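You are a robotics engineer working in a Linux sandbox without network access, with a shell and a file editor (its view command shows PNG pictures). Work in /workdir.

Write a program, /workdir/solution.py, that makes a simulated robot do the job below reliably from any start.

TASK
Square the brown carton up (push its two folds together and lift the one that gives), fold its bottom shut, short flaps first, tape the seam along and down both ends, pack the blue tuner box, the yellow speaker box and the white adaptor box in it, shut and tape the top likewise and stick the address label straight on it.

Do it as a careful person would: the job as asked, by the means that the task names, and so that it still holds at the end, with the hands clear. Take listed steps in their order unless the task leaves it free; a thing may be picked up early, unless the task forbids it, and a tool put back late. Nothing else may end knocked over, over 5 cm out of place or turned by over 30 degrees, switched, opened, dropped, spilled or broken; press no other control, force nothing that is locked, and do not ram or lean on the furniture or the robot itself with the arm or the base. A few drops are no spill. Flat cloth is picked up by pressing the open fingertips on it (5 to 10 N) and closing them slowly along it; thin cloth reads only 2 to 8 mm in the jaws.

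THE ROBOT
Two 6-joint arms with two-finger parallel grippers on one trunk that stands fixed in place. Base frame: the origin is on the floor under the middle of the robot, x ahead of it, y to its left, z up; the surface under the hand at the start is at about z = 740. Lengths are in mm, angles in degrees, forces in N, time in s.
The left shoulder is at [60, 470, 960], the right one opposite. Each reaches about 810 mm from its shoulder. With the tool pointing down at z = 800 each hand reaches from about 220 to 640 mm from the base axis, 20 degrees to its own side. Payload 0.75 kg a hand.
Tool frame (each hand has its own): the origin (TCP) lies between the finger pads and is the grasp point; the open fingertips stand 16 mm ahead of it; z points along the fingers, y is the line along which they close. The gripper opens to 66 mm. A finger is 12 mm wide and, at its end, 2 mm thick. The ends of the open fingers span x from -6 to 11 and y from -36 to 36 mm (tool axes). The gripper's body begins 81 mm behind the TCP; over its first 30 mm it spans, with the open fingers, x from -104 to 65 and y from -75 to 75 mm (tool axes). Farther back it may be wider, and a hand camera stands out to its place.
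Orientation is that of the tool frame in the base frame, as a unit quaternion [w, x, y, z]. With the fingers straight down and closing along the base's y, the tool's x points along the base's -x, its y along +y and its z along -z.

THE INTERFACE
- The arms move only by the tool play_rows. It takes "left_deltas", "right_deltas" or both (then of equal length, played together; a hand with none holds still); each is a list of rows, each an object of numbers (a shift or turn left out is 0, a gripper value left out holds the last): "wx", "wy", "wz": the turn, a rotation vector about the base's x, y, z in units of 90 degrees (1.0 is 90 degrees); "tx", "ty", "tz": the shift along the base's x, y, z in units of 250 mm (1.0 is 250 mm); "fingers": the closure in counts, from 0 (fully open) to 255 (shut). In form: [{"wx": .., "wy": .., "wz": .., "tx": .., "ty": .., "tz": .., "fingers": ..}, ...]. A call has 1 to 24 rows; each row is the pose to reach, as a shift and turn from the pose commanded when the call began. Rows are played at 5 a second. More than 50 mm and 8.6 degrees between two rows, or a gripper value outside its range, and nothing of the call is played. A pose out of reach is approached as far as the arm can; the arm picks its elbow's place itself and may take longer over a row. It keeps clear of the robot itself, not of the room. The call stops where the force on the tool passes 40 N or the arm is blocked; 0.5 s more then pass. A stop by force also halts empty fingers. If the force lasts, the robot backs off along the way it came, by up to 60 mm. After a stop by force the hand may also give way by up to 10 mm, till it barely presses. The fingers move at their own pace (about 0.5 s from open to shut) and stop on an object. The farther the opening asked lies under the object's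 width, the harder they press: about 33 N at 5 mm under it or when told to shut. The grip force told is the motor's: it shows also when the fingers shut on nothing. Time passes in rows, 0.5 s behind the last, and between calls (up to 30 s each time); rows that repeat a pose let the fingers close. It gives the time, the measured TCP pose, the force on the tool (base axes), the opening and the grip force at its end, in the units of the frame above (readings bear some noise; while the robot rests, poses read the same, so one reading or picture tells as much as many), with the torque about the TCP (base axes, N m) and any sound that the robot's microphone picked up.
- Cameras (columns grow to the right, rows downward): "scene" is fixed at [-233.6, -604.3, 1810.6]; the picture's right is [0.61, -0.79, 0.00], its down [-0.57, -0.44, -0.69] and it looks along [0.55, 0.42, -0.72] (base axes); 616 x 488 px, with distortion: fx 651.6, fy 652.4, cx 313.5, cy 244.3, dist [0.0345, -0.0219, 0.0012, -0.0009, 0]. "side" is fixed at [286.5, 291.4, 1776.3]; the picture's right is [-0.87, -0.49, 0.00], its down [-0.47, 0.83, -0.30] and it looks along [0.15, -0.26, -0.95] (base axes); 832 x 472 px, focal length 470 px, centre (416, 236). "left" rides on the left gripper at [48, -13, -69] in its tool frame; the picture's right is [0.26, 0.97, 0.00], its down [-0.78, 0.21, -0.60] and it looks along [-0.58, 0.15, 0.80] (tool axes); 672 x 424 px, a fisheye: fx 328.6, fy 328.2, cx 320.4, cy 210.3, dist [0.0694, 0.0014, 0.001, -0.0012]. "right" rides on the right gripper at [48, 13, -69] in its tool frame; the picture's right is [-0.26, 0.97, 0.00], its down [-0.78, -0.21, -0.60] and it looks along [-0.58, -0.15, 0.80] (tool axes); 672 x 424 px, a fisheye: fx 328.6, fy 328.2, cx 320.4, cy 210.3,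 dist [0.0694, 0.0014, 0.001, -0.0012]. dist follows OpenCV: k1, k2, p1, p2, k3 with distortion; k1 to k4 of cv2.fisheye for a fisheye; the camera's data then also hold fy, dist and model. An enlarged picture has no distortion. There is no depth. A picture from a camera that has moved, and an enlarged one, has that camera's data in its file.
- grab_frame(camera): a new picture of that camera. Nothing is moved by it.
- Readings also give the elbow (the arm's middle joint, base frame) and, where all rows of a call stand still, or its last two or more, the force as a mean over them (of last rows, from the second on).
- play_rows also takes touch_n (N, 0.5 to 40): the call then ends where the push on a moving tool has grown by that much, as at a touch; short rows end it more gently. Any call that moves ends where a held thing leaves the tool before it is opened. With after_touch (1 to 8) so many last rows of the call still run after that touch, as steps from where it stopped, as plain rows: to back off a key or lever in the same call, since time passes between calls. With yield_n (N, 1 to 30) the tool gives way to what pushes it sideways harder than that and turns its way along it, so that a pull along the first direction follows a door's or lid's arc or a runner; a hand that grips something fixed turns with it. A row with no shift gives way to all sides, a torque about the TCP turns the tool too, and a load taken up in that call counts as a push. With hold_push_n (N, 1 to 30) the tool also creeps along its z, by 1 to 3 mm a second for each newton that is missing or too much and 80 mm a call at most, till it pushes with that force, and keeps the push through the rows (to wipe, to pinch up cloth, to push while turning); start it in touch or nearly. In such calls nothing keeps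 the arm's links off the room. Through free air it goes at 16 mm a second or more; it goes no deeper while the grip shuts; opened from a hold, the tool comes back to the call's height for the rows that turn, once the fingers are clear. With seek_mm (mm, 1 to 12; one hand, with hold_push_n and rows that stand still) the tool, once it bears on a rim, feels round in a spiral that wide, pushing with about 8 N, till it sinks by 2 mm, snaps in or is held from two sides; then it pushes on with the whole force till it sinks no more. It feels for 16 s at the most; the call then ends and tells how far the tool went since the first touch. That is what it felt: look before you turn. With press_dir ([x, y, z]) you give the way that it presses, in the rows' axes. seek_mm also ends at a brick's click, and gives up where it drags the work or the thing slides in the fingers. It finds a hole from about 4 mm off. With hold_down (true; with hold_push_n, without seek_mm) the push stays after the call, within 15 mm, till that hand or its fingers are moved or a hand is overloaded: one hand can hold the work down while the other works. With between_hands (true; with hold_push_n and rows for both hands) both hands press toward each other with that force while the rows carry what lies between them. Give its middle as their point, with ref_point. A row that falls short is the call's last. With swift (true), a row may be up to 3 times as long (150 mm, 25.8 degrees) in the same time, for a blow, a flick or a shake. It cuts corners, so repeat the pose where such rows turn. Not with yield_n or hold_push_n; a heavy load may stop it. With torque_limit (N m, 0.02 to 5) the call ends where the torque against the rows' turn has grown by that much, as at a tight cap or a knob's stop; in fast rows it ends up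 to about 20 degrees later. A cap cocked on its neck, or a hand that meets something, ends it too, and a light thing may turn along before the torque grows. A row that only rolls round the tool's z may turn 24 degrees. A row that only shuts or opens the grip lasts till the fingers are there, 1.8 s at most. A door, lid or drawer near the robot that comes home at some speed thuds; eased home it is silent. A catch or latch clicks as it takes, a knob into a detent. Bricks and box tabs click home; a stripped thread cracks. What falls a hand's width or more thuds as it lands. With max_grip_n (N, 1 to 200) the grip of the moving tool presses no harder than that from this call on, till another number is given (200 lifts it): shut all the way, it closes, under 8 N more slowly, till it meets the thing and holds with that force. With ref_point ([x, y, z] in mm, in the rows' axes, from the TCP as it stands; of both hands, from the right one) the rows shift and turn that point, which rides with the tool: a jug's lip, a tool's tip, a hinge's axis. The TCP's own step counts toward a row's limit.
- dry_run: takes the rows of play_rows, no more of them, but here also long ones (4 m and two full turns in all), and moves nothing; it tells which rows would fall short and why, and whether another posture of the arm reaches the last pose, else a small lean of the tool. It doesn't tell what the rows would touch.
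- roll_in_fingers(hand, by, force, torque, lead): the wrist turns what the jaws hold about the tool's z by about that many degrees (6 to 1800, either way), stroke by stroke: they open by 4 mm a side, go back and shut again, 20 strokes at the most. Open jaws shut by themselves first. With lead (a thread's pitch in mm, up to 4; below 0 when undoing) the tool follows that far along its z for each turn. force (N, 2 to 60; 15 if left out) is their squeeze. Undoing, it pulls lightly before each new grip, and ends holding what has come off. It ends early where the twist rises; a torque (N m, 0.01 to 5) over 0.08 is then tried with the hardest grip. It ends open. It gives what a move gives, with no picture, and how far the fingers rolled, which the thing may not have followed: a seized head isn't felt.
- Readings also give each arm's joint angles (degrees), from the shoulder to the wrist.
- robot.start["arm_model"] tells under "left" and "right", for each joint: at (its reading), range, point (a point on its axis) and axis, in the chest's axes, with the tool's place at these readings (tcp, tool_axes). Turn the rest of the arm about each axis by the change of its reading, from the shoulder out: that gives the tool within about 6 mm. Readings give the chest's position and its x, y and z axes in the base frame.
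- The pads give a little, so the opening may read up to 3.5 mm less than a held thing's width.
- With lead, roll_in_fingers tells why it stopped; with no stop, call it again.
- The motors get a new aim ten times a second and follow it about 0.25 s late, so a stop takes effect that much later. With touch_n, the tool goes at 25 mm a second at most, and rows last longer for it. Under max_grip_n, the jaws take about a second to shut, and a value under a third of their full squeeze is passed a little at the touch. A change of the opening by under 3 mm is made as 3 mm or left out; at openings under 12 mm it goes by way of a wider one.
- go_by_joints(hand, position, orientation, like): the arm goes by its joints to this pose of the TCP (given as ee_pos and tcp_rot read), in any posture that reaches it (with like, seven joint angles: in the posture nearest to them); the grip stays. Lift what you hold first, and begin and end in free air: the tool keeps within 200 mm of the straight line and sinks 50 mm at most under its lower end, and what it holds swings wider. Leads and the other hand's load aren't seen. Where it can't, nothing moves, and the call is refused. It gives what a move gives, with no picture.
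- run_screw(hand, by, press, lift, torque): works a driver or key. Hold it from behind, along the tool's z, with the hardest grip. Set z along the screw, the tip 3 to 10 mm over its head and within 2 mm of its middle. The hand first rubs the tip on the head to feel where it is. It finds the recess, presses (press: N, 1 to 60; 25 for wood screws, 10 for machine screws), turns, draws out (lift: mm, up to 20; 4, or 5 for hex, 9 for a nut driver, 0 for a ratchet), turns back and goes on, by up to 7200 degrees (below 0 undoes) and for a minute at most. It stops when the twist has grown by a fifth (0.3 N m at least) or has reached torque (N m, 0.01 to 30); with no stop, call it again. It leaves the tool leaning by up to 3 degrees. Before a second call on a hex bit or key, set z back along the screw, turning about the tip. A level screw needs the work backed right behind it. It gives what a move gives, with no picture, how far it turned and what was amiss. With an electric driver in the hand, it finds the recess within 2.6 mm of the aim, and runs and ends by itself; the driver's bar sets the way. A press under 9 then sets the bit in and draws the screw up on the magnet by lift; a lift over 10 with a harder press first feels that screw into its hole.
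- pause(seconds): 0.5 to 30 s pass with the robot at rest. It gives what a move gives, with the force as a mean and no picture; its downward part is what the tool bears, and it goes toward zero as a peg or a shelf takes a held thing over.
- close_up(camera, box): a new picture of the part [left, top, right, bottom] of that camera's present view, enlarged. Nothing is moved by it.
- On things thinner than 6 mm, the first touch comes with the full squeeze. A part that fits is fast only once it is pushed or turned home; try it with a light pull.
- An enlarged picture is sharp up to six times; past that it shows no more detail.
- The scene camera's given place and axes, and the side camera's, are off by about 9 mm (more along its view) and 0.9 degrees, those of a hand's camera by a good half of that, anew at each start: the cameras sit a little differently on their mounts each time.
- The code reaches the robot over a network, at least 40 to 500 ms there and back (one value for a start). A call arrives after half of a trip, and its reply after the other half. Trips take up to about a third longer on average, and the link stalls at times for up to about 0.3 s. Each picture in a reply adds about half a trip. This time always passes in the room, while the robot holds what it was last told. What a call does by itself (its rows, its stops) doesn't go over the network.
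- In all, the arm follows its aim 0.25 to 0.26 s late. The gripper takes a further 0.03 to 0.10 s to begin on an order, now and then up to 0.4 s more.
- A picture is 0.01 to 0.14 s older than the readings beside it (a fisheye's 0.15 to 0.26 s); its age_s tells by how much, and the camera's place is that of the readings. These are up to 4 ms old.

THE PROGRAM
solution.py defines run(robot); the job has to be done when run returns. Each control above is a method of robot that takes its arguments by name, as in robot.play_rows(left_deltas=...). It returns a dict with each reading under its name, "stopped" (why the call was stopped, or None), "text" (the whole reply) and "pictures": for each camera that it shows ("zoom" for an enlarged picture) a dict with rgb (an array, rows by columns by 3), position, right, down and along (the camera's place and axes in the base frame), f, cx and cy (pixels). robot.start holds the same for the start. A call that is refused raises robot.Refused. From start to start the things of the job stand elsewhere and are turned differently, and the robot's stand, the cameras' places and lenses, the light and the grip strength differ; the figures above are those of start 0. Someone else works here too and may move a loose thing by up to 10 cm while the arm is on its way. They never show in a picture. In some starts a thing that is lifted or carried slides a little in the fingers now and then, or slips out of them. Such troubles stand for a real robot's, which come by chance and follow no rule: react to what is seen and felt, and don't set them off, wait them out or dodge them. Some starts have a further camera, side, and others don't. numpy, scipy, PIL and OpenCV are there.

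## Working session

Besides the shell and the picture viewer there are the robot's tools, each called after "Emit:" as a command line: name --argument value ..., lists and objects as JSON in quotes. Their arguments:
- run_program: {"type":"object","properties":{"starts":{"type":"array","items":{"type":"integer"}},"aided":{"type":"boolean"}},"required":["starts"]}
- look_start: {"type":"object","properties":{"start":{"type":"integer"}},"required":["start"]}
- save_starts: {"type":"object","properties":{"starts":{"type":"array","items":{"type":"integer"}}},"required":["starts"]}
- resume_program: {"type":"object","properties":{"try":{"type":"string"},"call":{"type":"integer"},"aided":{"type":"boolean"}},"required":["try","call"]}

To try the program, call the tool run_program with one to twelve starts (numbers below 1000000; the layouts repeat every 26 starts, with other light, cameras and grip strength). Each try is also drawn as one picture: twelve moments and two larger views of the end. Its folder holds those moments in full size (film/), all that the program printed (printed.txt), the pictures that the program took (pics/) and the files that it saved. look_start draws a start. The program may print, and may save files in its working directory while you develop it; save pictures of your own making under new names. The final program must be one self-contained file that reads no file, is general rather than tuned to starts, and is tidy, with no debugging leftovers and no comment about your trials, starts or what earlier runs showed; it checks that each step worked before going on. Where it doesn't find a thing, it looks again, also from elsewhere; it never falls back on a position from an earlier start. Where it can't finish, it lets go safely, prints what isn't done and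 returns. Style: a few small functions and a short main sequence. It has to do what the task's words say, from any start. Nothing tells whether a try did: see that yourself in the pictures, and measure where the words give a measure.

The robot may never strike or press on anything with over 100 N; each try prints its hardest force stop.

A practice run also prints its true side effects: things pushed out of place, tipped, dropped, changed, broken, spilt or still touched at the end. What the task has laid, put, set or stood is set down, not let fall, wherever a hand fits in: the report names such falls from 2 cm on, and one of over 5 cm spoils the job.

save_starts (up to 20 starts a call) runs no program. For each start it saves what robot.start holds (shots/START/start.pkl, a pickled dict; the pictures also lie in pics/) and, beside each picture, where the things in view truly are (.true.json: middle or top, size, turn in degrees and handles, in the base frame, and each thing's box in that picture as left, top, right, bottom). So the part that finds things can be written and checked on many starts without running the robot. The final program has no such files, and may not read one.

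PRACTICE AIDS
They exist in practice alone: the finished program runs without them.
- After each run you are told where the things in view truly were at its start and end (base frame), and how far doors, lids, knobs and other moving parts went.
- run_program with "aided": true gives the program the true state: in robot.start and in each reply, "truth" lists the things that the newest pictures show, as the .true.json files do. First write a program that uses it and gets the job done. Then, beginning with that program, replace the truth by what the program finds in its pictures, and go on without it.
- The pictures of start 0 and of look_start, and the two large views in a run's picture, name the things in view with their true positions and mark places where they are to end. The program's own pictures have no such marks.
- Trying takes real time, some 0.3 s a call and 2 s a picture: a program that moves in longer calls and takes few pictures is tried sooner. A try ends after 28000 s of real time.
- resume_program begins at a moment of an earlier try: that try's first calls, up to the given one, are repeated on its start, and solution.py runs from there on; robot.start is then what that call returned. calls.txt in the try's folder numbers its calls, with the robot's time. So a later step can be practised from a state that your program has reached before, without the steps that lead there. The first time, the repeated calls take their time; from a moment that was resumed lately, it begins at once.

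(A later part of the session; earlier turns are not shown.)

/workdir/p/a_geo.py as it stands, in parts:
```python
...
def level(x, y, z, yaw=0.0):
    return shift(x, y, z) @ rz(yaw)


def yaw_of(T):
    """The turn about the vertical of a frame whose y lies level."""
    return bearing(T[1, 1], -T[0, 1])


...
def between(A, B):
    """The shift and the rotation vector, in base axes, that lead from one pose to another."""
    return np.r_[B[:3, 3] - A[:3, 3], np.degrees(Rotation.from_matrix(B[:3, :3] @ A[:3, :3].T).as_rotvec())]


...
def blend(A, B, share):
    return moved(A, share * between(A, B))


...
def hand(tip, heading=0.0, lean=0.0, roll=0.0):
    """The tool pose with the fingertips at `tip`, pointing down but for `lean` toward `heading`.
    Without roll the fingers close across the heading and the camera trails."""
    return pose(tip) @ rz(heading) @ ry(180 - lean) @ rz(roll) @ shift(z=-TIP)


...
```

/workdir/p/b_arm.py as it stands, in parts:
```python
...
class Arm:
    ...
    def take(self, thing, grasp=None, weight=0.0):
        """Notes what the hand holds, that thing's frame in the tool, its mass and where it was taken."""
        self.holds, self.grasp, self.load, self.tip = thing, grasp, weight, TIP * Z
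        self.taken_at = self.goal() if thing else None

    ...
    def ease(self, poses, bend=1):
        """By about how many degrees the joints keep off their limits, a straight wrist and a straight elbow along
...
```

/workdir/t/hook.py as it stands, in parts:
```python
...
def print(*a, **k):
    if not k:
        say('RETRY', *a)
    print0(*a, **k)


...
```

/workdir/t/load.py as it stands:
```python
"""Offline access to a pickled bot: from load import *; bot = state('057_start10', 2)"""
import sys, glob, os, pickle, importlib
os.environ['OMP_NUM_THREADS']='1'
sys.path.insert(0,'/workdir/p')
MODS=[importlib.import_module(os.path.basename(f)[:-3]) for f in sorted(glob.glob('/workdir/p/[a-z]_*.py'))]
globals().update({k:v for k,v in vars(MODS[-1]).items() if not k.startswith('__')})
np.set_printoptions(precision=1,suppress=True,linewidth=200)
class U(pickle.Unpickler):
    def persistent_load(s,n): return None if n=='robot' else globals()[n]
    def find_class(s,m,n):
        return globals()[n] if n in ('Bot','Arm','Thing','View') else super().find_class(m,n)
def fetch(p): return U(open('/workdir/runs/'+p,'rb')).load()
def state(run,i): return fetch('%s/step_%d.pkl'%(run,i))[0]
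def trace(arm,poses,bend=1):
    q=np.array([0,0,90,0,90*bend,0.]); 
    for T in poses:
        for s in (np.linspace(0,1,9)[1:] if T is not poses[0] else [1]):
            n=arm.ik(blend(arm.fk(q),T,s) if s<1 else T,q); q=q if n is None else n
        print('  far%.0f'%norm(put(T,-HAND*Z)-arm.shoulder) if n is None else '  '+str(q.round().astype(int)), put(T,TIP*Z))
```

```bash
cd /workdir; python3 - <<'E'
import sys; sys.path.insert(0,'/workdir/t')
from load import *
bot=state('079_start31',6); a=bot.left
a.q=np.array([67,17,100,-45,32,65.]); a.drag=np.array([0,1,1,0,-1,0.]); a.push=-12*Z
print(between(a.aim(a.q),a.fk(a.q-a.offset)))
a.push=NONE; print(between(a.aim(a.q),a.fk(a.q-a.offset)))
E
grep -n -E "STOP|RETRY" runs/079_start26/log.txt runs/079_start49/log.txt | grep -v crease | cut -c1-220; grep -B7 -A3 "RETRY set_upright" runs/079_start49/log.txt | cut -c1-200 | sed -e 's/  */ /g'
```

```text
[ 2.2 -3.9 14.7 -1.5 -0.9 -0. ]
[ 0.1  0.6 -2.1  0.3  0.2  0.2]
runs/079_start26/log.txt:479:  #437 t962 fold_top_long_flaps r tip[387 -56 844] e[-1 0 -1][0 0 0] gap0.0/22 q[39 30 97 54 42 85] P[0 0 -18]  STOP stopped in row 3 (right hand): the force on the tool passed its limit at 4
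runs/079_start26/log.txt:493:RETRY fold_top_long_flaps again: stopped in row 3 (right hand): the force on the tool passed its limit at 40 N (the readings are from after the stop); the commanded pose is now the measured o
runs/079_start49/log.txt:347:  #302 t743 travel/bend_over l tip[471 397 1259] e[-1 -1 27][-1 -7 0] gap65.5/0 q[10 -30 120 9 -1 -9]  STOP left hand out of reach, approached as far as the arm can: row 1 (row 1: the arm can
runs/079_start49/log.txt:349:RETRY set_upright again: left hand out of reach, approached as far as the arm can: row 1 (row 1: the arm can't take that pose from this posture; short by 21.0 mm and 6.0 degrees)
runs/079_start49/log.txt:388:RETRY pack_box again: the yellow speaker box has been moved
 #298 t734 set_upright/quarter_turn r tip[378 -149 822] e[0 1 1][0 0 0] gap0.0/26 q[19 40 120 102 73 -161] 
 #299 t735 set_upright/quarter_turn l tip[371 132 892] e[-1 -1 1][0 0 0] gap65.5/0 q[22 27 125 -75 -69 28] 
 #299 t735 set_upright/quarter_turn r tip[378 -153 893] e[0 1 2][0 0 0] gap0.0/26 q[18 28 123 99 72 -150] 
 #300 t740 bend_over/travel l tip[460 399 1324] e[1 -1 0][0 0 0] gap65.5/0 q[10 -30 120 -1 -20 1] 
 #301 t742 travel/bend_over l tip[470 396 1266] e[-2 -1 5][0 -1 0] gap65.5/0 q[10 -30 120 9 -3 -9] 
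 #302 t743 travel/bend_over l tip[471 397 1259] e[-1 -1 27][-1 -7 0] gap65.5/0 q[10 -30 120 9 -1 -9] STOP left hand out of reach, approached as far as the arm can: row 1 (row 1: the arm can't take t
FIND #302 see/see_carton carton at [405 -10 795] yaw 1.2 moved [0 0 0][0 0 0] [88 88 88 89 88 1] found cpu 0.1 | wall [] b:- - - - t:- - - -
RETRY set_upright again: left hand out of reach, approached as far as the arm can: row 1 (row 1: the arm can't take that pose from this posture; short by 21.0 mm and 6.0 degrees)
PEEK #303 true-est [-5 1 -3] rot [ 0. -0. -0.2] res 0 wall [88] b:90 - 90 92 t:1 - 1 1
== 10 pack from call 304 t 744
 #305 t746 bend_over/travel l tip[458 401 1326] e[-2 2 3][0 0 0] gap65.5/0 q[10 -30 120 -1 -19 1] 
```

```bash
cd /workdir; grep -h -B3 "^== 7" runs/07[2389]_start*/log.txt | grep FIND | sed -e 's/.*carton at//' -e 's/\[8.*//' | sort | paste - - - ; python3 - <<'E'
import sys; sys.path.insert(0,'/workdir/t')
from load import *
bot=state('079_start31',6); r=bot.right; r.take(None)
def ends(frame, off, h, lean, roll):
    askew = np.clip(sin(yaw_of(frame)) / 0.73, 0, 1)
    return frame @ hand([0, -128 - off, 0], 90 - h * askew, 54 - (54-lean) * askew, roll * askew)
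for h,lean,roll,off,u in ((42,45,-40,30,60),(42,45,-40,20,40),(42,35,-40,30,60),(42,30,-40,20,40),(55,45,-40,30,60),(55,35,-50,30,60),(55,35,-50,20,40),(42,20,-40,20,40)):
  print(h,lean,roll,off,u,end=': ')
  for y in (-57,-30,40):
    for x in (400,415,430,445,460):
        F=level(x,y,877,60)
        way=[ends(blend(F,level(x,y,877,0),s),0,h,lean,roll) for s in (0,.25,.5,.75,1)]
        print('%4.0f'%r.ease([up(ends(F,off,h,lean,roll),u),ends(F,off,h,lean,roll)]+way),end='')
    print(' |',end='')
  print()
E
```

```text
 [399 -30 877] yaw 53.3 moved [-1 1 0][0 0 -1] 	 [401 -28 877] yaw 55.5 moved [0 0 0][0 0 0] 	 [402 -30 877] yaw 55.5 moved [1 0 0][0 0 0] 
 [402 26 877] yaw 57.6 moved [6 -4 0][0 0 1] 	 [403 -28 877] yaw 54.0 moved [-2 2 0][0 0 0] 	 [404 -10 877] yaw 54.1 moved [-2 0 0][0 0 -1] 
 [404 -23 877] yaw 55.7 moved [-1 0 0][0 0 0] 	 [404 -30 877] yaw 55.8 moved [1 -1 0][0 0 1] 	 [404 -32 877] yaw 55.9 moved [3 0 0][0 0 0] 
 [406 -33 877] yaw 55.2 moved [2 -2 0][0 0 0] 	 [406 -34 877] yaw 56.6 moved [4 -5 0][0 0 1] 	 [407 -32 877] yaw 56.3 moved [6 -5 0][0 0 1] 
 [407 -32 877] yaw 56.4 moved [5 -3 0][0 0 1] 	 [408 -29 877] yaw 56.1 moved [3 -2 0][0 0 0] 	 [408 -44 877] yaw 54.6 moved [1 1 0][0 0 0] 
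 [409 -33 877] yaw 57.2 moved [7 -5 0][0 0 1] 	 [409 -34 877] yaw 57.7 moved [10 -8 0][0 0 2] 	 [410 -18 877] yaw 55.7 moved [7 -5 0][0 0 2] 
 [410 -34 877] yaw 55.9 moved [5 -4 0][0 0 1] 	 [410 -37 877] yaw 56.6 moved 	 [411 -19 877] yaw 56.5 moved 
 [411 -37 877] yaw 56.7 moved [9 -7 0][0 0 2] 	 [411 1 877] yaw 57.4 moved [10 -7 0][0 0 2] 	 [412 -26 877] yaw 55.7 moved [5 -1 0][0 0 1] 
 [412 -9 877] yaw 55.6 moved [5 -5 0][0 0 1] 	 [413 -33 877] yaw 55.6 moved [9 -5 0][0 0 1] 	 [413 -34 877] yaw 57.1 moved 
 [413 -36 877] yaw 57.8 moved [10 -8 0][0 0 2] 	 [413 -38 877] yaw 56.3 moved [10 -9 0][0 0 2] 	 [414 -14 877] yaw 57.3 moved [10 -8 0][0 0 2] 
 [414 5 877] yaw 57.8 moved [9 -8 0][0 0 2] 	 [445 -56 877] yaw 64.6 moved [12 -7 0][0 0 2] 	
42 45 -40 30 60:   19  15   6-inf-inf |  17  11-inf-inf-inf |-inf-inf-inf-inf-inf |
42 45 -40 20 40:   21  17  13   0-inf |  18  14   7-inf-inf |   3-inf-inf-inf-inf |
42 35 -40 30 60:   20  13-inf-inf-inf |  15  -0-inf-inf-inf |-inf-inf-inf-inf-inf |
42 30 -40 20 40:   22  18   6-inf-inf |  19   8-inf-inf-inf |-inf-inf-inf-inf-inf |
55 45 -40 30 60:   27  24  21  17  12 |  25  22  18  14   1 |  17  13  -2-inf-inf |
55 35 -50 30 60:   27  24  20  13-inf |  25  21  16  -0-inf |   9-inf-inf-inf-inf |
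55 35 -50 20 40:   28  25  22  18  10 |  26  23  19  13-inf |  16   6-inf-inf-inf |
42 20 -40 20 40:   21  11-inf-inf-inf |  11-inf-inf-inf-inf |-inf-inf-inf-inf-inf |
```

```bash
cd /workdir && wc -l p/*.py && cat p/e_bot.py
```

```text
  175 p/a_geo.py
  194 p/b_arm.py
  174 p/c_see.py
  169 p/d_things.py
  188 p/e_bot.py
  266 p/f_carton.py
  214 p/g_flaps.py
  241 p/h_tape.py
  147 p/i_pack.py
 1768 total
from d_things import *


# ---------------------------------------------------------------- the robot at its table

ROOM = np.array([block([500, 0, BOARD - 50], [2000, 3000, 100]), block([-100, 0, 738], [580, 3000, 200]),
                 block([60, 470, 850], [140, 140, 380]), block([60, -470, 850], [140, 140, 380])])
SIGHT = unit([0, -0.22, 1])
VANTAGES = (-130, 220, 380), (-30, 150, 450), (-220, 120, 330)
CLOSE = (-110, 0, 290), (-140, 90, 380), (-40, -60, 420)


def poised(bend):
    """An arm clear of the table, its wrist bent by this much."""
    return np.array([10, -30, 120, 0, bend, 0.0])


class Bot:
    """Both arms, and the things that they have to keep clear of."""

    def __init__(self, robot):
        self.robot = robot
        self.left, self.right = self.arms = [Arm(name, robot.start) for name in ('left', 'right')]
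        self.things, self.heard, self.gun_place = {}, [], None

    def other(self, arm):
        return self.right if arm is self.left else self.left

    def call(self, control, arms, **arguments):
        """A control that moves these arms."""
        try:
            reply = getattr(self.robot, control)(**arguments)
        except self.robot.Refused as refusal:
            for arm in arms:
                arm.give_in()
            raise Trouble(str(refusal))
        for arm in self.arms:
            arm.read(reply)
        self.heard += ', '.join(re.findall(r'^heard: (.*)', reply['text'], re.M)).split(', ')
        for arm in self.arms:
            if arm.holds and arm.gap < 15:
                arm.lose()
        trouble = reply['stopped'] or ''.join(re.findall(r'^\w+ hand out of reach.*', reply['text'], re.M))
        if trouble:
            for arm in arms:
                arm.give_in()
            raise Trouble(trouble)

    def paths(self, orders, mm, deg):
        """Joint angles, row by row, that take the arms through their goals in step with each other."""
        paths = [[arm.q] for arm, *_ in orders]
        for leg in range(max(len(goals) for _, goals, *_ in orders)):
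            def lines(rows):
                found = [arm.line(path[-1], goals[min(leg, len(goals) - 1)], rows) for path, (arm, goals, *_) in zip(paths, orders)]
                if None in found:
                    raise Trouble('a pose is out of reach')
                return found
            sizes = [np.divide(apart(arm.fk(a), arm.fk(b)), (mm, deg)).max()
                     for (arm, *_), path, line in zip(orders, paths, lines(8)) for a, b in zip(path[-1:] + line, line)]
            paths = [path + line for path, line in zip(paths, lines(max(1, int(np.ceil(8 * max(sizes))))))]
        return [path[1:] for path in paths]

    def move(self, *orders, mm=36, deg=6.5, free=False, rest=0, **options):
        """Plays orders made by Arm.to, by at most mm and deg a row, and then `rest` still rows."""
        paths, rest = self.paths(orders, mm, deg), max(rest, 2 * free)
        pushes = [list(np.linspace(arm.push, arm.push if push is None else push, len(path) + 1)[1:])
                  for (arm, _, _, push), path in zip(orders, paths)]
        paths, pushes = ([each + each[-1:] * rest for each in lists] for lists in (paths, pushes))
        for part in np.array_split(range(len(paths[0])), -(-len(paths[0]) // 24)):
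            rows = {arm.name + '_deltas': arm.rows([path[i] for i in part], [push[i] for i in part], gap)
                    for (arm, _, gap, _), path, push in zip(orders, paths, pushes)}
            self.call('play_rows', [arm for arm, *_ in orders], **rows, **options)
        for arm, *_ in orders if free else ():
            if np.abs(arm.reading + arm.offset - arm.q).max() > 8:
                self.swing(arm, arm.q)
            arm.check_command()

    def swing(self, arm, q):
        """By the robot's own joint move, for where rows have left the arm in another posture."""
        arm.q, arm.push, arm.checks = q, NONE, 0
        arm.command = arm.aim(q)
        x, y, z, w = Rotation.from_matrix(arm.command[:3, :3]).as_quat().tolist()
        self.call('go_by_joints', [arm], hand=arm.name, position=arm.command[:3, 3].tolist(), orientation=[w, x, y, z],
                  like=np.insert(q - arm.offset, 2, 0).tolist())

    def grip(self, arms, gap, **options):
        """A flap that slides between the closing fingers stops the call, so it is repeated."""
        for _ in range(4):
            with contextlib.suppress(Trouble):
                return self.move(*(arm.to(arm.q, gap=gap) for arm in arms), rest=3, **options)

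    def clearances(self, arm, path):
        """How far the arm is from everything else at each of these joint angles, and its wrist from over its shoulder."""
        solid = np.concatenate([ROOM] + [thing.solid() for thing in self.things.values() if thing is not arm.holds])
        balls, other = np.array([arm.balls(q) for q in path]), self.other(arm).balls(self.other(arm).q)
        room = distance(balls[..., :3].reshape(-1, 3), solid).reshape(len(path), -1)
        mutual = (norm(balls[:, :, None, :3] - other[:, :3], axis=3) - other[:, 3]).min(2)
        ahead = [put(ry(q[1]) @ pose(UPPER_ARM) @ ry(q[2] - 90), FOREARM * X)[0] for q in path]
        return np.minimum((np.minimum(room, mutual) - balls[..., 3]).min(1), np.subtract(ahead, 60))

    def margin(self, arm, route):
        """By how much a route through these joint angles keeps the clearance that it should; that is less near its ends."""
        path = np.concatenate([np.linspace(a, b, 2 + int(np.abs(b - a).max() / 4)) for a, b in zip([arm.q] + route, route)])
        clear, way = self.clearances(arm, path), np.r_[0, np.cumsum(np.abs(np.diff(path, axis=0)).max(1))]
        return (clear - np.minimum(35, np.minimum(clear[0] + way, clear[-1] + way[-1] - way))).min()

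    def bend_over(self, arm, **options):
        """Takes the wrist to the other side of straight, with no row ending near that singular posture."""
        way = -np.sign(arm.q[4])
        self.travel(arm, poised(-20 * way), **options)
        self.move(arm.to(poised(arm.offset[4] - 2.1 * way)), deg=4)
        self.move(arm.to(poised(arm.offset[4] + 6.1 * way)), mm=48, deg=8.4)
        self.move(arm.to(poised(20 * way)), deg=4, free=True)

    def travel(self, arm, *poses, gap=None, bend=1, **options):
        """Through free air to these joint angles, or to the first pose in a posture that can follow the others."""
        path = poses if poses[0].ndim == 1 else arm.follow(poses, bend)
        check(path is not None, 'a pose is out of reach')
        q = path[0]
        if q[4] * arm.q[4] < 0:
            self.bend_over(arm, **options)
        routes, best = [[q]], (-np.inf, None)
        for lift in -np.array([[0, 12, 0, 0, 0, 0], [0, 25, 0, 0, 0, 0], [0, 10, 20, 0, 0, 0], [0, 45, 0, 0, 0, 0]]):
            home = np.r_[PARK[:3], arm.q[3:]] + lift, np.r_[PARK[:3], q[3:]] + lift
            routes += [[(arm.q + q) / 2 + lift, q], [arm.q + lift, q + lift, q], [arm.q + lift, *home, q + lift, q]]
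        for route in routes:
            best = max(best, (self.margin(arm, route), route), key=lambda each: each[0])
            if best[0] > -1:
                break
        if best[0] < -30:
            raise Trouble('no free way for the %s arm' % arm.name)
        self.move(arm.to(*best[1], gap=gap, push=NONE), free=True, **options)

    def look(self, arm):
        return View(self.robot.grab_frame(camera=arm.name)['pictures'][arm.name], arm, self.other(arm))

    def vantage(self, arm, target, offset):
        """The easiest posture that aims the open hand's camera at a point from this offset, mirrored for the right arm."""
        def facing(v):
            return rz(bearing(v[0], v[1])) @ ry(bearing(v[2], norm(v[:2])))
        for inward in np.arange(0, 0.8, 0.1):
            eye = target + np.multiply(offset, [1, arm.side, 1])
            eye[:2] += inward * (arm.shoulder - eye)[:2]
            poses = [pose(eye) @ facing(target - eye) @ rz(180 + roll) @ inv(facing(arm.mount[:3, :3] @ SIGHT)) @ pose(-arm.mount[:3, 3])
                     for roll in range(-80, 81, 20)]
            postures = [arm.follow([T])[0] for T in poses if arm.ease([T]) > 5]
            postures = [q for q in postures if self.clearances(arm, [q])[0] > 25]
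            if postures:
                return min(postures, key=lambda q: norm(q[3:] - PARK[3:]))
        raise Trouble('no place to look from')

    def look_at(self, arms, target, offset):
        for arm in arms:
            self.travel(arm, self.vantage(arm, target, offset), gap=OPEN)
        return [self.look(arm) for arm in arms]

    def find(self, thing, arms, views=None, offsets=VANTAGES, give=(), enough=0.6, former=None):
        """Sees where a thing is: near where it is thought to be, else farther round, else from elsewhere, else round its usual place."""
        usual = copy.copy(thing)
        usual.frame = shift(*thing.usual_place - thing.place()[:2]) @ thing.frame
        for guess, offset in [(thing, None)] * bool(views) + list(itertools.product((thing, usual), offsets)):
            views = views if offset is None else self.look_at(arms, guess.place(), offset)
            found, frame, angles = likeliest(guess, former, views, give)
            if found > enough:
                thing.frame, thing.angles, self.things[thing.name] = frame, angles, thing
                return
        raise Trouble('the %s is not to be found' % thing.name)

    def confirm(self, thing, arm, gap=None, **options):
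        """A last look before a thing is touched, as someone may have moved it; if in doubt, a better one."""
        before, q = thing.frame, arm.q
        for views in [self.look(arm)], None:
            self.find(thing, [arm], views, **options)
            unmoved = near(before, thing.frame, 9, 7)
            if unmoved:
                break
        check(unmoved, 'the %s has been moved' % thing.name)
        thing.frame = before
        if arm.q is not q:
            self.travel(arm, q, gap=gap)

    def withdraw(self, arm):
        """Stops pushing, opens fingers that only pinch, and draws the hand back and up as far as it can."""
        with contextlib.suppress(Trouble):
            self.move(arm.to(arm.q, push=NONE, gap=None if arm.holds or not 1 < arm.gap < 40 else 40), rest=3)
        for way in (-25 * arm.goal()[:3, 2] * (not arm.holds), 50 * Z, 50 * Z):
            with contextlib.suppress(Trouble):
                self.move(arm.to(pose(way) @ arm.goal()), mm=12)
```

```bash
cd /workdir && cat p/h_tape.py
```

```text
from g_flaps import *


# ---------------------------------------------------------------- taping

ROLLER = shift(139, -52, 2.5)
GUN_GRIP = hand([-45, -17, -21], 0, 0, 180)
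HEAD_DOWN = pose(NONE, np.column_stack([-Z, -Y, -X]))
HEAD = np.array(ROLL + disc(ROLLER[:3, 3], 12.5, 48, 4) + [block([105, -36, 2.5], [70, 20, 47])])
PIVOT = 12 * Z
GUN_MASS = 0.37
SKEWS = 0, -5, 5, -9, 9


def take_gun(bot):
    """Takes the gun from above by its handle, near the roll. It then hangs head down between the fingertips."""
    right, gun = bot.right, bot.gun
    bot.find(gun, [right], offsets=CLOSE, enough=0.35)
    if bot.gun_place is None or not near(gun.frame, bot.gun_place, 45, 25):
        bot.gun_place = gun.frame
    pick = easiest((gun.frame @ GUN_GRIP @ rz(skew) for skew in SKEWS), lambda T: right.ease([up(T, 300), T]), 2)
    bot.travel(right, up(pick, 90), pick, gap=52)
    bot.confirm(gun, right, 52, offsets=CLOSE, enough=0.35)
    bot.move(right.to(up(pick, 45)), mm=20, free=True)
    bot.move(right.to(pick), mm=10, rest=1)
    bot.grip([right], 0, max_grip_n=200)
    check(20 < right.gap < 36, 'the gun is not in the fingers')
    right.take(gun, drooped(0), GUN_MASS)
    bot.move(right.to(up(pick, 30)), mm=8)
    bot.move(right.to(up(pick, 300)), mm=14)
    bot.move(right.to(poised(75)), deg=5, free=True)
    bot.bend_over(right, deg=4)


def level_gun(bot, backdrop):
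    """Held lightly, the gun keeps near the plumb line; the hand is tipped round it till the gun sits about square in it."""
    right, tipped, force, seen = bot.right, 5, 12, [True]
    upright = pose(-50 * bot.carton.frame[:3, 0]) @ rolling(bot, -140, 55, 90)
    bot.travel(right, upright @ about(PIVOT, ry(-tipped)), bend=-1, deg=4, rest=4)
    try:
        for _ in range(18):
            seen.append(see_gun_in_hand(bot, backdrop))
            check(any(seen[-2:]), 'the gun is not to be seen in the hand')
            check(out_of(right.grasp) < 22, 'the gun has slid out to the fingertips')
            droop = droop_of(right.grasp) if seen[-1] else 5
            if -14 < droop < -2:
                return
            before, tipped = tipped, np.clip(tipped + min(droop + 7, 20), -25, 45)
            force = max(force - (tipped == before), 7)
            bot.move(right.to(upright @ about(PIVOT, ry(-tipped))), deg=2, rest=4, max_grip_n=force)
    finally:
        bot.grip([right], 0, max_grip_n=200)
    raise Trouble('the gun does not settle in the fingers')


def drooped(droop, slide=6.0):
    """The gun's frame in the tool, pivoted and slid by this much between the fingertips."""
    return about(PIVOT, ry(-droop)) @ shift(slide) @ inv(GUN_GRIP)


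def droop_of(grasp):
    return bearing(grasp[0, 0], grasp[2, 0])


def slide_of(grasp):
    return GUN_GRIP[0, 3] - put(inv(grasp), PIVOT)[0]


def out_of(grasp):
    return put(inv(grasp), PIVOT)[2] - put(GUN_GRIP, PIVOT)[2]


def note_grasp(arm, grasp):
    arm.grasp, arm.tip = grasp, put(grasp, ROLLER[:3, 3])


def see_gun_in_hand(bot, backdrop, slid=28):
    """The gun slides and pivots between the fingertips. The camera of the hand on the flaps sees it edge-on,
    as what has the tape's colour and is not in the backdrop. Tells whether it was seen."""
    left, right = bot.arms
    check(right.holds, 'the gun has slipped out')
    view = bot.look(left)
    view.clear, tool = left.past_fingers, inv(view.frame) @ right.at()
    like = view.like(TAPE, GLOSSY_TAPE) * np.clip(norm(view.rgb - backdrop.rgb, axis=2) / 25, 0, 1)
    like = cv2.morphologyEx(like, cv2.MORPH_CLOSE, np.ones((7, 7)))
    slides = np.mgrid[-slid:slid + 1:4.0, 0:1, -36:13:4].reshape(3, -1).T

    def rough(droop):
        grasp = drooped(droop, slide_of(right.grasp))
        scores = standing_out([view], [like], [put(tool @ grasp, HEAD)], [slides @ (tool @ grasp)[:3, :3].T], 4)
        return [(scores[part].max(), grasp @ pose(slides[part][scores[part].argmax()])) for part in np.array_split(range(len(slides)), 3)]

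    def fine(grasp):
        def varied(x):
            return grasp @ shift(x[0], 0, x[1]) @ ry(x[2])
        x, found = fit([view], [like], lambda x: [put(tool @ varied(x), HEAD)], (0.1 + slid / 6, 5, 3), (8, 5, 3), spacing=3)
        return found + 6 * covered(view, like, put(tool @ varied(x), HEAD)), found, varied(x)
    guesses = sorted((guess for droop in range(-32, 53, 4) for guess in rough(droop)), key=itemgetter(0))
    _, found, grasp = max((fine(grasp) for _, grasp in guesses[-10:]), key=itemgetter(0))
    if found > 0.35:
        note_grasp(right, grasp)
    return found > 0.35


def feel_gun_in_hand(bot):
    """While the roller bears on the carton, the hand's height tells how far the gun has slid."""
    right = bot.right
    gun = right.at() @ right.grasp
    note_grasp(right, inv(right.at()) @ up(gun, bot.carton.place()[2] + TOP + 13 - (gun @ ROLLER)[2, 3]))


def rolling(bot, along, height, slope, wrung=0.0):
    """The hand's pose that puts the roller here over the seam, the handle at this slope, and wrings it against the grip."""
    return bot.carton.frame @ shift(0, along, TOP + height) @ rx(slope - 90) @ HEAD_DOWN @ inv(bot.right.grasp @ ROLLER) @ rz(wrung)


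def roll(bot, *stations, push=None, **options):
    force = None if push is None else push[0] * bot.carton.frame[:3, 1] + push[1] * Z
    bot.move(bot.right.to(*(rolling(bot, *station) for station in stations), push=force), **options)


def unwring(bot, *station):
    """Each wringing leaves the gun a little farther out of the fingers."""
    roll(bot, station, push=(0, 0), mm=6, deg=4)
    note_grasp(bot.right, bot.right.grasp @ shift(6.5))


def tape_end(bot, way, slope, first, last):
    """Rolls along an end wall, pressing this way, till the tape is heard to run: harder and to either side if need be."""
    frame, along = bot.carton.frame, -136 * way
    bot.heard = []
    for aside, harder in ((-4, 0), (-4, 4), (-15, 4), (8, 4)):
        bot.carton.frame = frame @ shift(aside)
        roll(bot, (along - 8 * way, first, slope), push=(0, 0), mm=6, deg=4)
        roll(bot, (along, first, slope, 3 * way), push=(3.5 * way, 0), mm=3, deg=2)
        roll(bot, (along, first, slope, (14 + harder) * way), push=(5.5 * way, 0), deg=2.5, rest=1)
        roll(bot, (along, last, slope, (18 + harder) * way), push=(6 * way, 0), mm=5, rest=1)
        bot.carton.frame = frame
        if bot.heard.count('rip') > 1:
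            return
        unwring(bot, along - 6 * way, last, slope)
    raise Trouble('the tape does not stick to the end wall')


def tape_first_end(bot, backdrop):
    bot.travel(bot.right, *(rolling(bot, *s) for s in ((-175, 40, 90), (-155, -42, 94), (0, 16, 90), (137, 4, 40), (135, -44, 40, -14))), bend=-1, deg=4)
    check(see_gun_in_hand(bot, backdrop), 'the gun is not to be seen in the hand')
    roll(bot, (-165, -26, 94), (-152, -42, 94), mm=10, deg=4, free=True)
    tape_end(bot, 1, 94, -42, -7)
    unwring(bot, -139, -7, 92)
    roll(bot, (-142, 10, 90), (-140, 40, 90), mm=7, rest=2)
    see_gun_in_hand(bot, backdrop, slid=0)


def pinning(frame, height):
    """The shut left fingers on the back flap, out of the gun's way."""
    return frame @ hand([64, 20, TOP + height], 204, 55)


def tape_top(bot):
    """Along the seam; halfway the tape holds the flaps, and the left hand moves aside to hold the carton.
    A roller that has caught on the first edge twists the gun, which pries the fingers open."""
    frame, (left, right) = bot.carton.frame, bot.arms
    straight = right.gap
    bot.heard = []
    for start in (-109, -100, -90):
        roll(bot, (start, 36, 90), push=(0, 0), mm=7)
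        roll(bot, (start, 12, 90), push=(0, -9), mm=4, rest=1)
        feel_gun_in_hand(bot)
        roll(bot, (start, 14, 90), (start + 38, 14, 90), push=(1.5, -9), mm=5)
        if right.gap < straight + 1.5:
            break
        roll(bot, (-135, 18, 90), (-140, 40, 90), push=(0, 0), mm=6)
    roll(bot, (-10, 14, 90), mm=10)
    check(bot.heard.count('rip') > 1, 'the tape does not stick to the seam')
    bot.move(left.to(holding(frame, 15), holding(frame, 45, 110), push=NONE), mm=12)
    bot.travel(left, pinning(frame, 40), pinning(frame, 0), gap=0)
    bot.move(left.to(pinning(frame, 0), push=-14 * Z), mm=8)
    roll(bot, (90, 14, 90), mm=8)
    feel_gun_in_hand(bot)
    roll(bot, (115, 14, 86), mm=8)


def tape_last_end(bot):
    """Over the edge, down the end wall, and the blade tipped into the tape."""
    roll(bot, (126, 18, 82), (142, 14, 76), push=(0, 0), mm=4)
    roll(bot, (143, 6, 55), (142, -10, 40), mm=6, deg=4, rest=1)
    tape_end(bot, -1, 38, -11, -41)
    roll(bot, (134, -40, 48, -14), (136, -40, 58, -12), mm=6, deg=2)
    roll(bot, (142, -36, 52), push=(0, 0), deg=3)
    roll(bot, (158, -32, 50), (156, 50, 60), (60, 125, 85), mm=10, deg=4)
    check('snap' in bot.heard, 'the tape is not cut')


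def lay_gun(bot):
    """Back on its place: head first, and then the handle down in an arc about the head."""
    right, gun = bot.right, bot.gun
    gun.frame = bot.gun_place
    held_at = GUN_GRIP[:3, 3] - slide_of(right.grasp) * X + max(out_of(right.grasp) - 12, 0) * Z
    right.tip = TIP * Z
    bot.travel(right, poised(75), mm=25, deg=5)
    right.grasp = drooped(45, slide_of(right.grasp))
    spots = [put(about([153, -17, -29], ry(angle)), held_at) - TIP * Z for angle in (48, 40, 30, 20, 10, 0)]
    arc = easiest(([gun.frame @ hand(spot, skew, 0, 180) for spot in spots] for skew in SKEWS), lambda arc: right.ease([up(arc[0], 120), *arc]), 2)
    bot.travel(right, up(arc[0], 120), *arc, mm=25)
    bot.move(right.to(up(arc[0], 30)), mm=15, free=True)
    with contextlib.suppress(Trouble):
        bot.move(right.to(*arc), mm=8)
    bot.grip([right], 52)
    right.take(None)
    bot.move(right.to(up(right.goal(), 100)), mm=20)


def run_tape(bot):
    """One strip from end wall to end wall. If that goes wrong, the left hand stays on the flaps for the next try."""
    left, right = bot.arms
    if not near(left.goal(), holding(bot.carton.frame, 0), 40, 20):
        hold_shut(bot)
    see_shut(bot)
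    try:
        take_gun(bot)
        backdrop = bot.look(left)
        level_gun(bot, backdrop)
        tape_first_end(bot, backdrop)
        tape_top(bot)
        tape_last_end(bot)
        bot.move(left.to(pinning(bot.carton.frame, 40), push=NONE), mm=10)
        bot.travel(left, PARK, gap=OPEN)
    except Trouble:
        bot.withdraw(right)
        raise
    finally:
        if right.holds:
            attempt(lay_gun, bot)


def tape(bot):
    bot.carton.angles[LONG] = 48
    with changing(bot, upper=88):
        attempt(run_tape, bot)
    check(min(bot.carton.angles[1:5]) > 75, 'the tape does not hold the flaps shut')
```

```bash
cd /workdir && cat p/f_carton.py
```

```text
from e_bot import *


# ---------------------------------------------------------------- taking stock

BOXES = (('blue tuner box', BLUE, (120, 50, 40)), ('yellow speaker box', YELLOW, (110, 42, 36)), ('white adaptor box', WHITE, (140, 54, 48)))
HANDLE, ROLL = [block([-87.7, -17, 0], [131, 21, 33])], disc([38, 10.3, 2.5], 54.5, 48)
FEEDER_TOP = 823.0


def survey(bot):
    """Looks at the flat carton from many postures, which also shows how the arms and cameras truly stand."""
    carton = bot.carton = Thing('carton', [BROWN], carton_shape, level(450, -20, TABLE + 7) @ LYING, [2, 0, 0, 0, 0, 0])
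    views = []
    for q in SURVEY:
        bot.move(*(arm.to(q) for arm in bot.arms), free=True)
        views += [bot.look(arm) for arm in bot.arms]
    if calibrate(bot.arms, views, carton) < 0.6:
        raise Trouble('the flat carton is not to be found')
    bot.things[carton.name] = carton
    take_stock(bot, views)


def take_stock(bot, views):
    """Finds the other things, and the lane between the two boards in which the carton is worked on."""
    def find(arm, name, colours, shape, frame, enough=0.35, **more):
        thing = Thing(name, colours, shape, frame, **more)
        bot.find(thing, [arm], views, enough=enough)
        return thing
    x, y, _ = bot.carton.place()
    orders = find(bot.left, 'order board', [GREEN], [block(NONE, [220, 340, 1])], level(x + 40, y + 390, BOARD))
    bot.boxes = [find(bot.left, name, [colour], [block(NONE, size)], up(orders.frame, size[2] / 2),
                      balls=[(x, 0, 0, 36) for x in (-45, 0, 45)]) for name, colour, size in BOXES]
    bot.label = find(bot.right, 'label', [PAPER], [block(NONE, [114, 76, 0.5])], level(x + 100, y - 300, FEEDER_TOP), balls=[(30, 0, 0, 40)])
    reconcile(bot.arms, [(view, thing) for view in views for thing in bot.things.values() if view.shows(thing.solid()).sum() > 2], bot.carton)
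    bot.things['feeder'] = Thing('feeder', [], [block([26, 0, -37.5], [118, 120, 75])], bot.label.frame)
    bot.gun = find(bot.right, 'tape gun', [RED, TAPE], HANDLE + ROLL, bot.label.frame @ shift(-80, -130, -46),
                   balls=[(-130, -17, 0, 25), (38, 10, 0, 60), (120, -35, 0, 40)])
    tools = Thing('packing board', [], [block(NONE, [340, 260, 1])], bot.label.frame @ shift(-70, -55, BOARD - FEEDER_TOP))
    middle = np.array([[470, (orders.place()[1] + tools.place()[1]) / 2, BOARD]])
    left, right = (distance(middle, board.solid())[0] for board in (orders, tools))
    bot.lane = level(478, middle[0, 1] + (left - right) / 2, TABLE, np.mean([wrap(yaw_of(board.frame), 90) for board in (orders, tools)]))
    bot.boards = np.concatenate([orders.solid(), tools.solid()])


def in_lane(bot, x, y, room):
    """The frame nearest to this place that is so far from both boards, or else as far as can be."""
    places = np.linspace([x, y, BOARD], [x, bot.lane[1, 3], BOARD], 60)
    return pose(places[np.minimum(distance(places, bot.boards), room).argmax()])


def resting(bot, frame, height=0.0, angles=None):
    """This frame of the carton, raised or lowered till the carton's lowest corner is at this height over the table."""
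    return up(frame, TABLE + height - put(frame, bot.carton.blocks(angles))[..., 2].min())


def see_carton(bot, frame=None, wall=None, upper=None, give=(1, 3, 3, 3, 3, 0), arms=None):
    """Looks whether the carton now stands so, and just where it is and how far its wall and upper flaps are turned."""
    carton, former = bot.carton, copy.deepcopy(bot.carton)
    carton.angles[0] = carton.angles[0] if wall is None else wall
    carton.angles[1:5] = carton.angles[1:5] if upper is None else upper
    carton.frame = resting(bot, carton.frame if frame is None else frame)
    changed = not (frame is None and wall is None and upper is None)
    bot.find(carton, arms or bot.arms, give=give, former=former if changed else None)
    carton.frame = resting(bot, carton.frame)


@contextlib.contextmanager
def changing(bot, *outcome, holding_on=False, **more):
    """Around moves that should leave the carton so. If they go wrong the hands let go of it; then it is looked at."""
    angles = bot.carton.angles.copy()

    def see():
        bot.carton.angles = angles
        see_carton(bot, *outcome, **more)
    try:
        yield
    except Trouble:
        for arm in bot.arms:
            bot.withdraw(arm)
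        see()
        raise
    if not holding_on:
        see()


# ---------------------------------------------------------------- squaring the carton up

FOLD = (LENGTH + WIDTH) / 2


def floor_of(carton):
    """The level frame on the table under a carton that lies on its front wall."""
    return level(*carton.place()[:2], TABLE, yaw_of(carton.frame))


def detour(bot, start, goal):
    """A stop on the flat carton's way that keeps its rim off the feeder and the order board."""
    rim = [(x * (HALF + FLAP), y * FOLD, 8) for s in np.linspace(-1, 1, 21) for x, y in ((s, 1), (s, -1), (1, s))]
    obstacles = np.concatenate([bot.things['feeder'].solid(), bot.boards[:1]])

    def room(stop):
        way = [blend(*leg, share) for leg in ((start, stop), (stop, goal)) for share in np.linspace(0, 1, 8)]
        return sum(min(distance(put(F, rim), obstacles).min(), 10) for F in way)
    stops = [(shift(-x, y) @ blend(start, goal, 0.5), np.hypot(x, y)) for x in range(0, 61, 15) for y in range(-30, 31, 15)]
    return max(stops, key=lambda each: room(each[0]) - each[1] / 4)[0]


def drag_flat(bot, goal):
    """Slides the flat carton under the fingertips."""
    def tips(arm, height, *frames):
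        y, z = (160, 9) if arm is bot.left else (-150, 14)
        return [F @ hand([0, y, z + height], -45 * arm.side, 12) for F in frames]
    start = floor_of(bot.carton)
    stop = detour(bot, start, goal)
    with changing(bot, goal @ LYING, give=(0, 0, 0, 0, 0, 0)):
        for arm in bot.arms:
            bot.travel(arm, *tips(arm, 40, start), *tips(arm, 0, start, stop, goal), gap=0)
        bot.move(*(arm.to(*tips(arm, 0, start), push=-9 * Z) for arm in bot.arms), mm=7)
        pull = 2 * unit(goal[:3, 3] - start[:3, 3]) - 9 * Z
        bot.move(*(arm.to(*tips(arm, 0, stop, goal), push=pull) for arm in bot.arms), mm=10, deg=2, rest=1)
        bot.move(*(arm.to(*tips(arm, 40, goal), push=NONE) for arm in bot.arms), mm=10)


def left_fold(F, y=0.0, z=0.0):
    """The shut left fingers on the table, their inner edge at the height of the left fold's crease."""
    return F @ hand([-32, FOLD + 7.5 + y, 1 + z], -90, 21, 180)


def right_fold(F, y=0.0, z=0.0, lean=7.6):
    """The right fingers astride the right fold: the inner one on the back wall, the outer one's edge in the crease."""
    return F @ hand([-32, -FOLD + y + 15 * cos(lean), 10 + z + 15 * sin(lean)], 90, lean, 90)


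def press_folds(bot, F, force):
    """Pushes the folds together and lifts the right one. Tells whether the carton gave."""
    left, right = bot.arms
    inward = F[:3, 1]

    def squeeze(force, *place, **options):
        bot.move(left.to(left_fold(F), push=-force * inward - 7 * Z), right.to(right_fold(F, *place), push=force * inward), **options)
        return norm(put(left.at(), TIP * Z) - put(right.at(), [0, -15, TIP]))
    bot.travel(left, left_fold(F, 10, 40), left_fold(F), gap=0)
    bot.travel(right, right_fold(F, -10, 40), right_fold(F), right_fold(F, 140, 160, 45), gap=30)
    bot.move(left.to(left_fold(F, 9), push=-7 * Z), right.to(right_fold(F, -10), push=-9 * Z), mm=6, rest=1)
    bot.move(left.to(left_fold(F), push=-10 * inward - 7 * Z), right.to(right_fold(F), push=10 * inward - 10 * Z), mm=2)
    flat = squeeze(12, rest=2)
    squeeze(12, 0, 18, mm=4)
    squeeze(force, 0, 20, mm=0.4, rest=2)
    squeeze(force - 4, 0, 42, mm=5)
    squeeze(17, 6, 64, 22, mm=4, deg=2)
    if flat - squeeze(12, 19, 86, 28, mm=5, rest=2) > 11:
        return True
    squeeze(8, 0, 8, 20, mm=8)
    bot.move(left.to(left_fold(F, 9), left_fold(F, 10, 40), push=NONE), right.to(right_fold(F, -10, 3), right_fold(F, -10, 40), push=NONE), mm=6)
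    return False


def open_out(bot, F):
    """Works the creases loose: the right fold goes up and over till the carton is about square, and is let down again."""
    left, right = bot.arms

    def arc(walls, force, over=0):
        poses = [right_fold(F, WIDTH * (1 - cos(wall)), WIDTH * sin(wall) - 8 + over, np.interp(wall, (35, 70), (28, 45))) for wall in walls]
        bot.move(left.to(left_fold(F), push=-force * F[:3, 1] - 4 * Z), right.to(*poses, push=force * F[:3, 1]), mm=8, deg=3)
    arc((42, 52, 62, 72, 80), 4)
    arc((70, 60, 50), 1, 7)
    bot.move(left.to(left_fold(F)), right.to(right_fold(F, 20, 130, 28), right_fold(F, -10, 150, 28), push=NONE), mm=10)
    bot.move(left.to(left_fold(F, 8), left_fold(F, 8, 90), push=NONE), mm=12)


def pop(bot):
    """Slides the flat carton to where both folds can be got at, and presses them ever harder."""
    room = distance(put(bot.lane, [[-32, 0, 8]]), bot.boards[:1])[0]
    carton, place = bot.carton, bot.lane @ shift(y=min(0, room - FOLD - 29))
    for force in (25, 28, 31, 34, 34):
        if carton.angles[0] > 12:
            return
        for _ in range(3):
            if not near(floor_of(carton), place, 12, 4):
                drag_flat(bot, place)
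        F = floor_of(carton)
        check(near(F, place, 22, 8), 'the flat carton does not slide')
        with changing(bot, F @ LYING, wall=20, give=(10, 1, 1, 1, 1, 0)):
            if press_folds(bot, F, force):
                open_out(bot, F)
    check(carton.angles[0] > 12, 'the folds do not give')


def pinch_flaps(bot, arms):
    bot.grip(arms, 0)
    check(min(arm.gap for arm in arms) > 1, 'a flap is not in the fingers')


def stands(carton):
    return carton.frame[2, 2] > 0.5


def stand_up(bot):
    """Takes the half-open carton by its back bottom flap and stands it bottom up."""
    carton, arm = bot.carton, bot.left if bot.lane[1, 3] > 0 else bot.right
    if stands(carton):
        return
    wall = carton.angles[0] + 10
    goal = resting(bot, level(405, bot.lane[1, 3], 0))
    spot = [FLAP - 28, WIDTH * cos(wall) / 2, 0]

    def plan(skew):
        pinch = hand(spot, 180 + skew * arm.side, 90, -90 * arm.side)
        pick, grasp = carton.frame @ panel(BACK, carton.angles[0]) @ about(spot, ry(27)) @ pinch, panel(BACK, wall) @ pinch
        way = [resting(bot, blend(pick @ inv(grasp), goal, share), 25, [wall, 0, 0, 0, 0, 0]) @ grasp for share in np.linspace(0, 1, 6)]
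        return up(back(pick, 42), 30), back(pick, 40), pick, *way, goal @ grasp
    _, before, pick, *way, place = poses = easiest(map(plan, (30, 22, 38, 15, 26, 34, 8)), arm.ease, 15)
    with changing(bot, goal, wall=wall, give=(10, 3, 3, 3, 3, 0)):
        bot.travel(bot.other(arm), PARK)
        bot.travel(arm, *poses, gap=50)
        bot.move(arm.to(before), free=True)
        bot.move(arm.to(pick), mm=12)
        pinch_flaps(bot, [arm])
        bot.move(arm.to(*way), mm=15, deg=4)
        bot.move(arm.to(place), mm=6)
        bot.grip([arm], 40)
        bot.move(arm.to(back(place, 55)), mm=15)
    check(stands(carton), 'the carton does not stand')


def shear(bot, sides, along, furthest, last):
    """Each hand takes the long flap of its side, this far from the middle; they shear the carton to the furthest angle and set it down at the last."""
    start, first = bot.carton.frame, bot.carton.angles[0]

    def held(wall, x=390):
        return resting(bot, in_lane(bot, x, 0, 115 + WIDTH / 2 * abs(cos(wall))))
    goal = held(last, 405)
    out = [(blend(start, held(wall), min(1, i / 3)), wall) for i, wall in enumerate(np.linspace(first, furthest, 7))]
    home = [(held(wall), wall) for wall in np.linspace(furthest, last, 4)[1:-1]] + [(goal, last)]

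    def plan(arm, side, lean):
        def grasp(frame, wall, height=0.0):
            return frame @ hand(put(panel(side, wall), [FLAP - 22 + height, 0, 0]) + arm.side * along * Y, -90 * arm.side, lean, 180)
        return [grasp(start, first, 50), grasp(start, first), *(grasp(*stage, 8) for stage in out + home), grasp(goal, last), grasp(goal, last, 50)]
    plans = [easiest((plan(arm, side, lean) for lean in (35, 42, 49, 56)), arm.ease, 8) for arm, side in zip(bot.arms, sides)]

    def move(begin, end, **options):
        bot.move(*(arm.to(*poses[begin:end]) for arm, poses in zip(bot.arms, plans)), **options)
    with changing(bot, goal, wall=last, give=(8, 3, 3, 3, 3, 0)):
        for arm, poses in zip(bot.arms, plans):
            bot.travel(arm, *poses, gap=40)
        move(1, 2, mm=12)
        pinch_flaps(bot, bot.arms)
        move(2, -5, mm=10, rest=2)
        move(-5, -2, mm=10)
        move(-2, -1, mm=4, rest=1)
        bot.grip(bot.arms, 40)
        move(-1, None, mm=15)


def square(bot):
    """Shears the carton so far past square that it springs back to square."""
    carton = bot.carton
    if carton.angles[0] < 52:
        shear(bot, (FRONT, BACK), 22, 112, 60)
    if 52 <= carton.angles[0] < 82:
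        shear(bot, (BACK, FRONT), 45, 140, 90)
    if carton.angles[0] > 94:
        shear(bot, (FRONT, BACK), 45, 46, 90)
    check(80 < carton.angles[0] < 96, 'the carton is not square')
```

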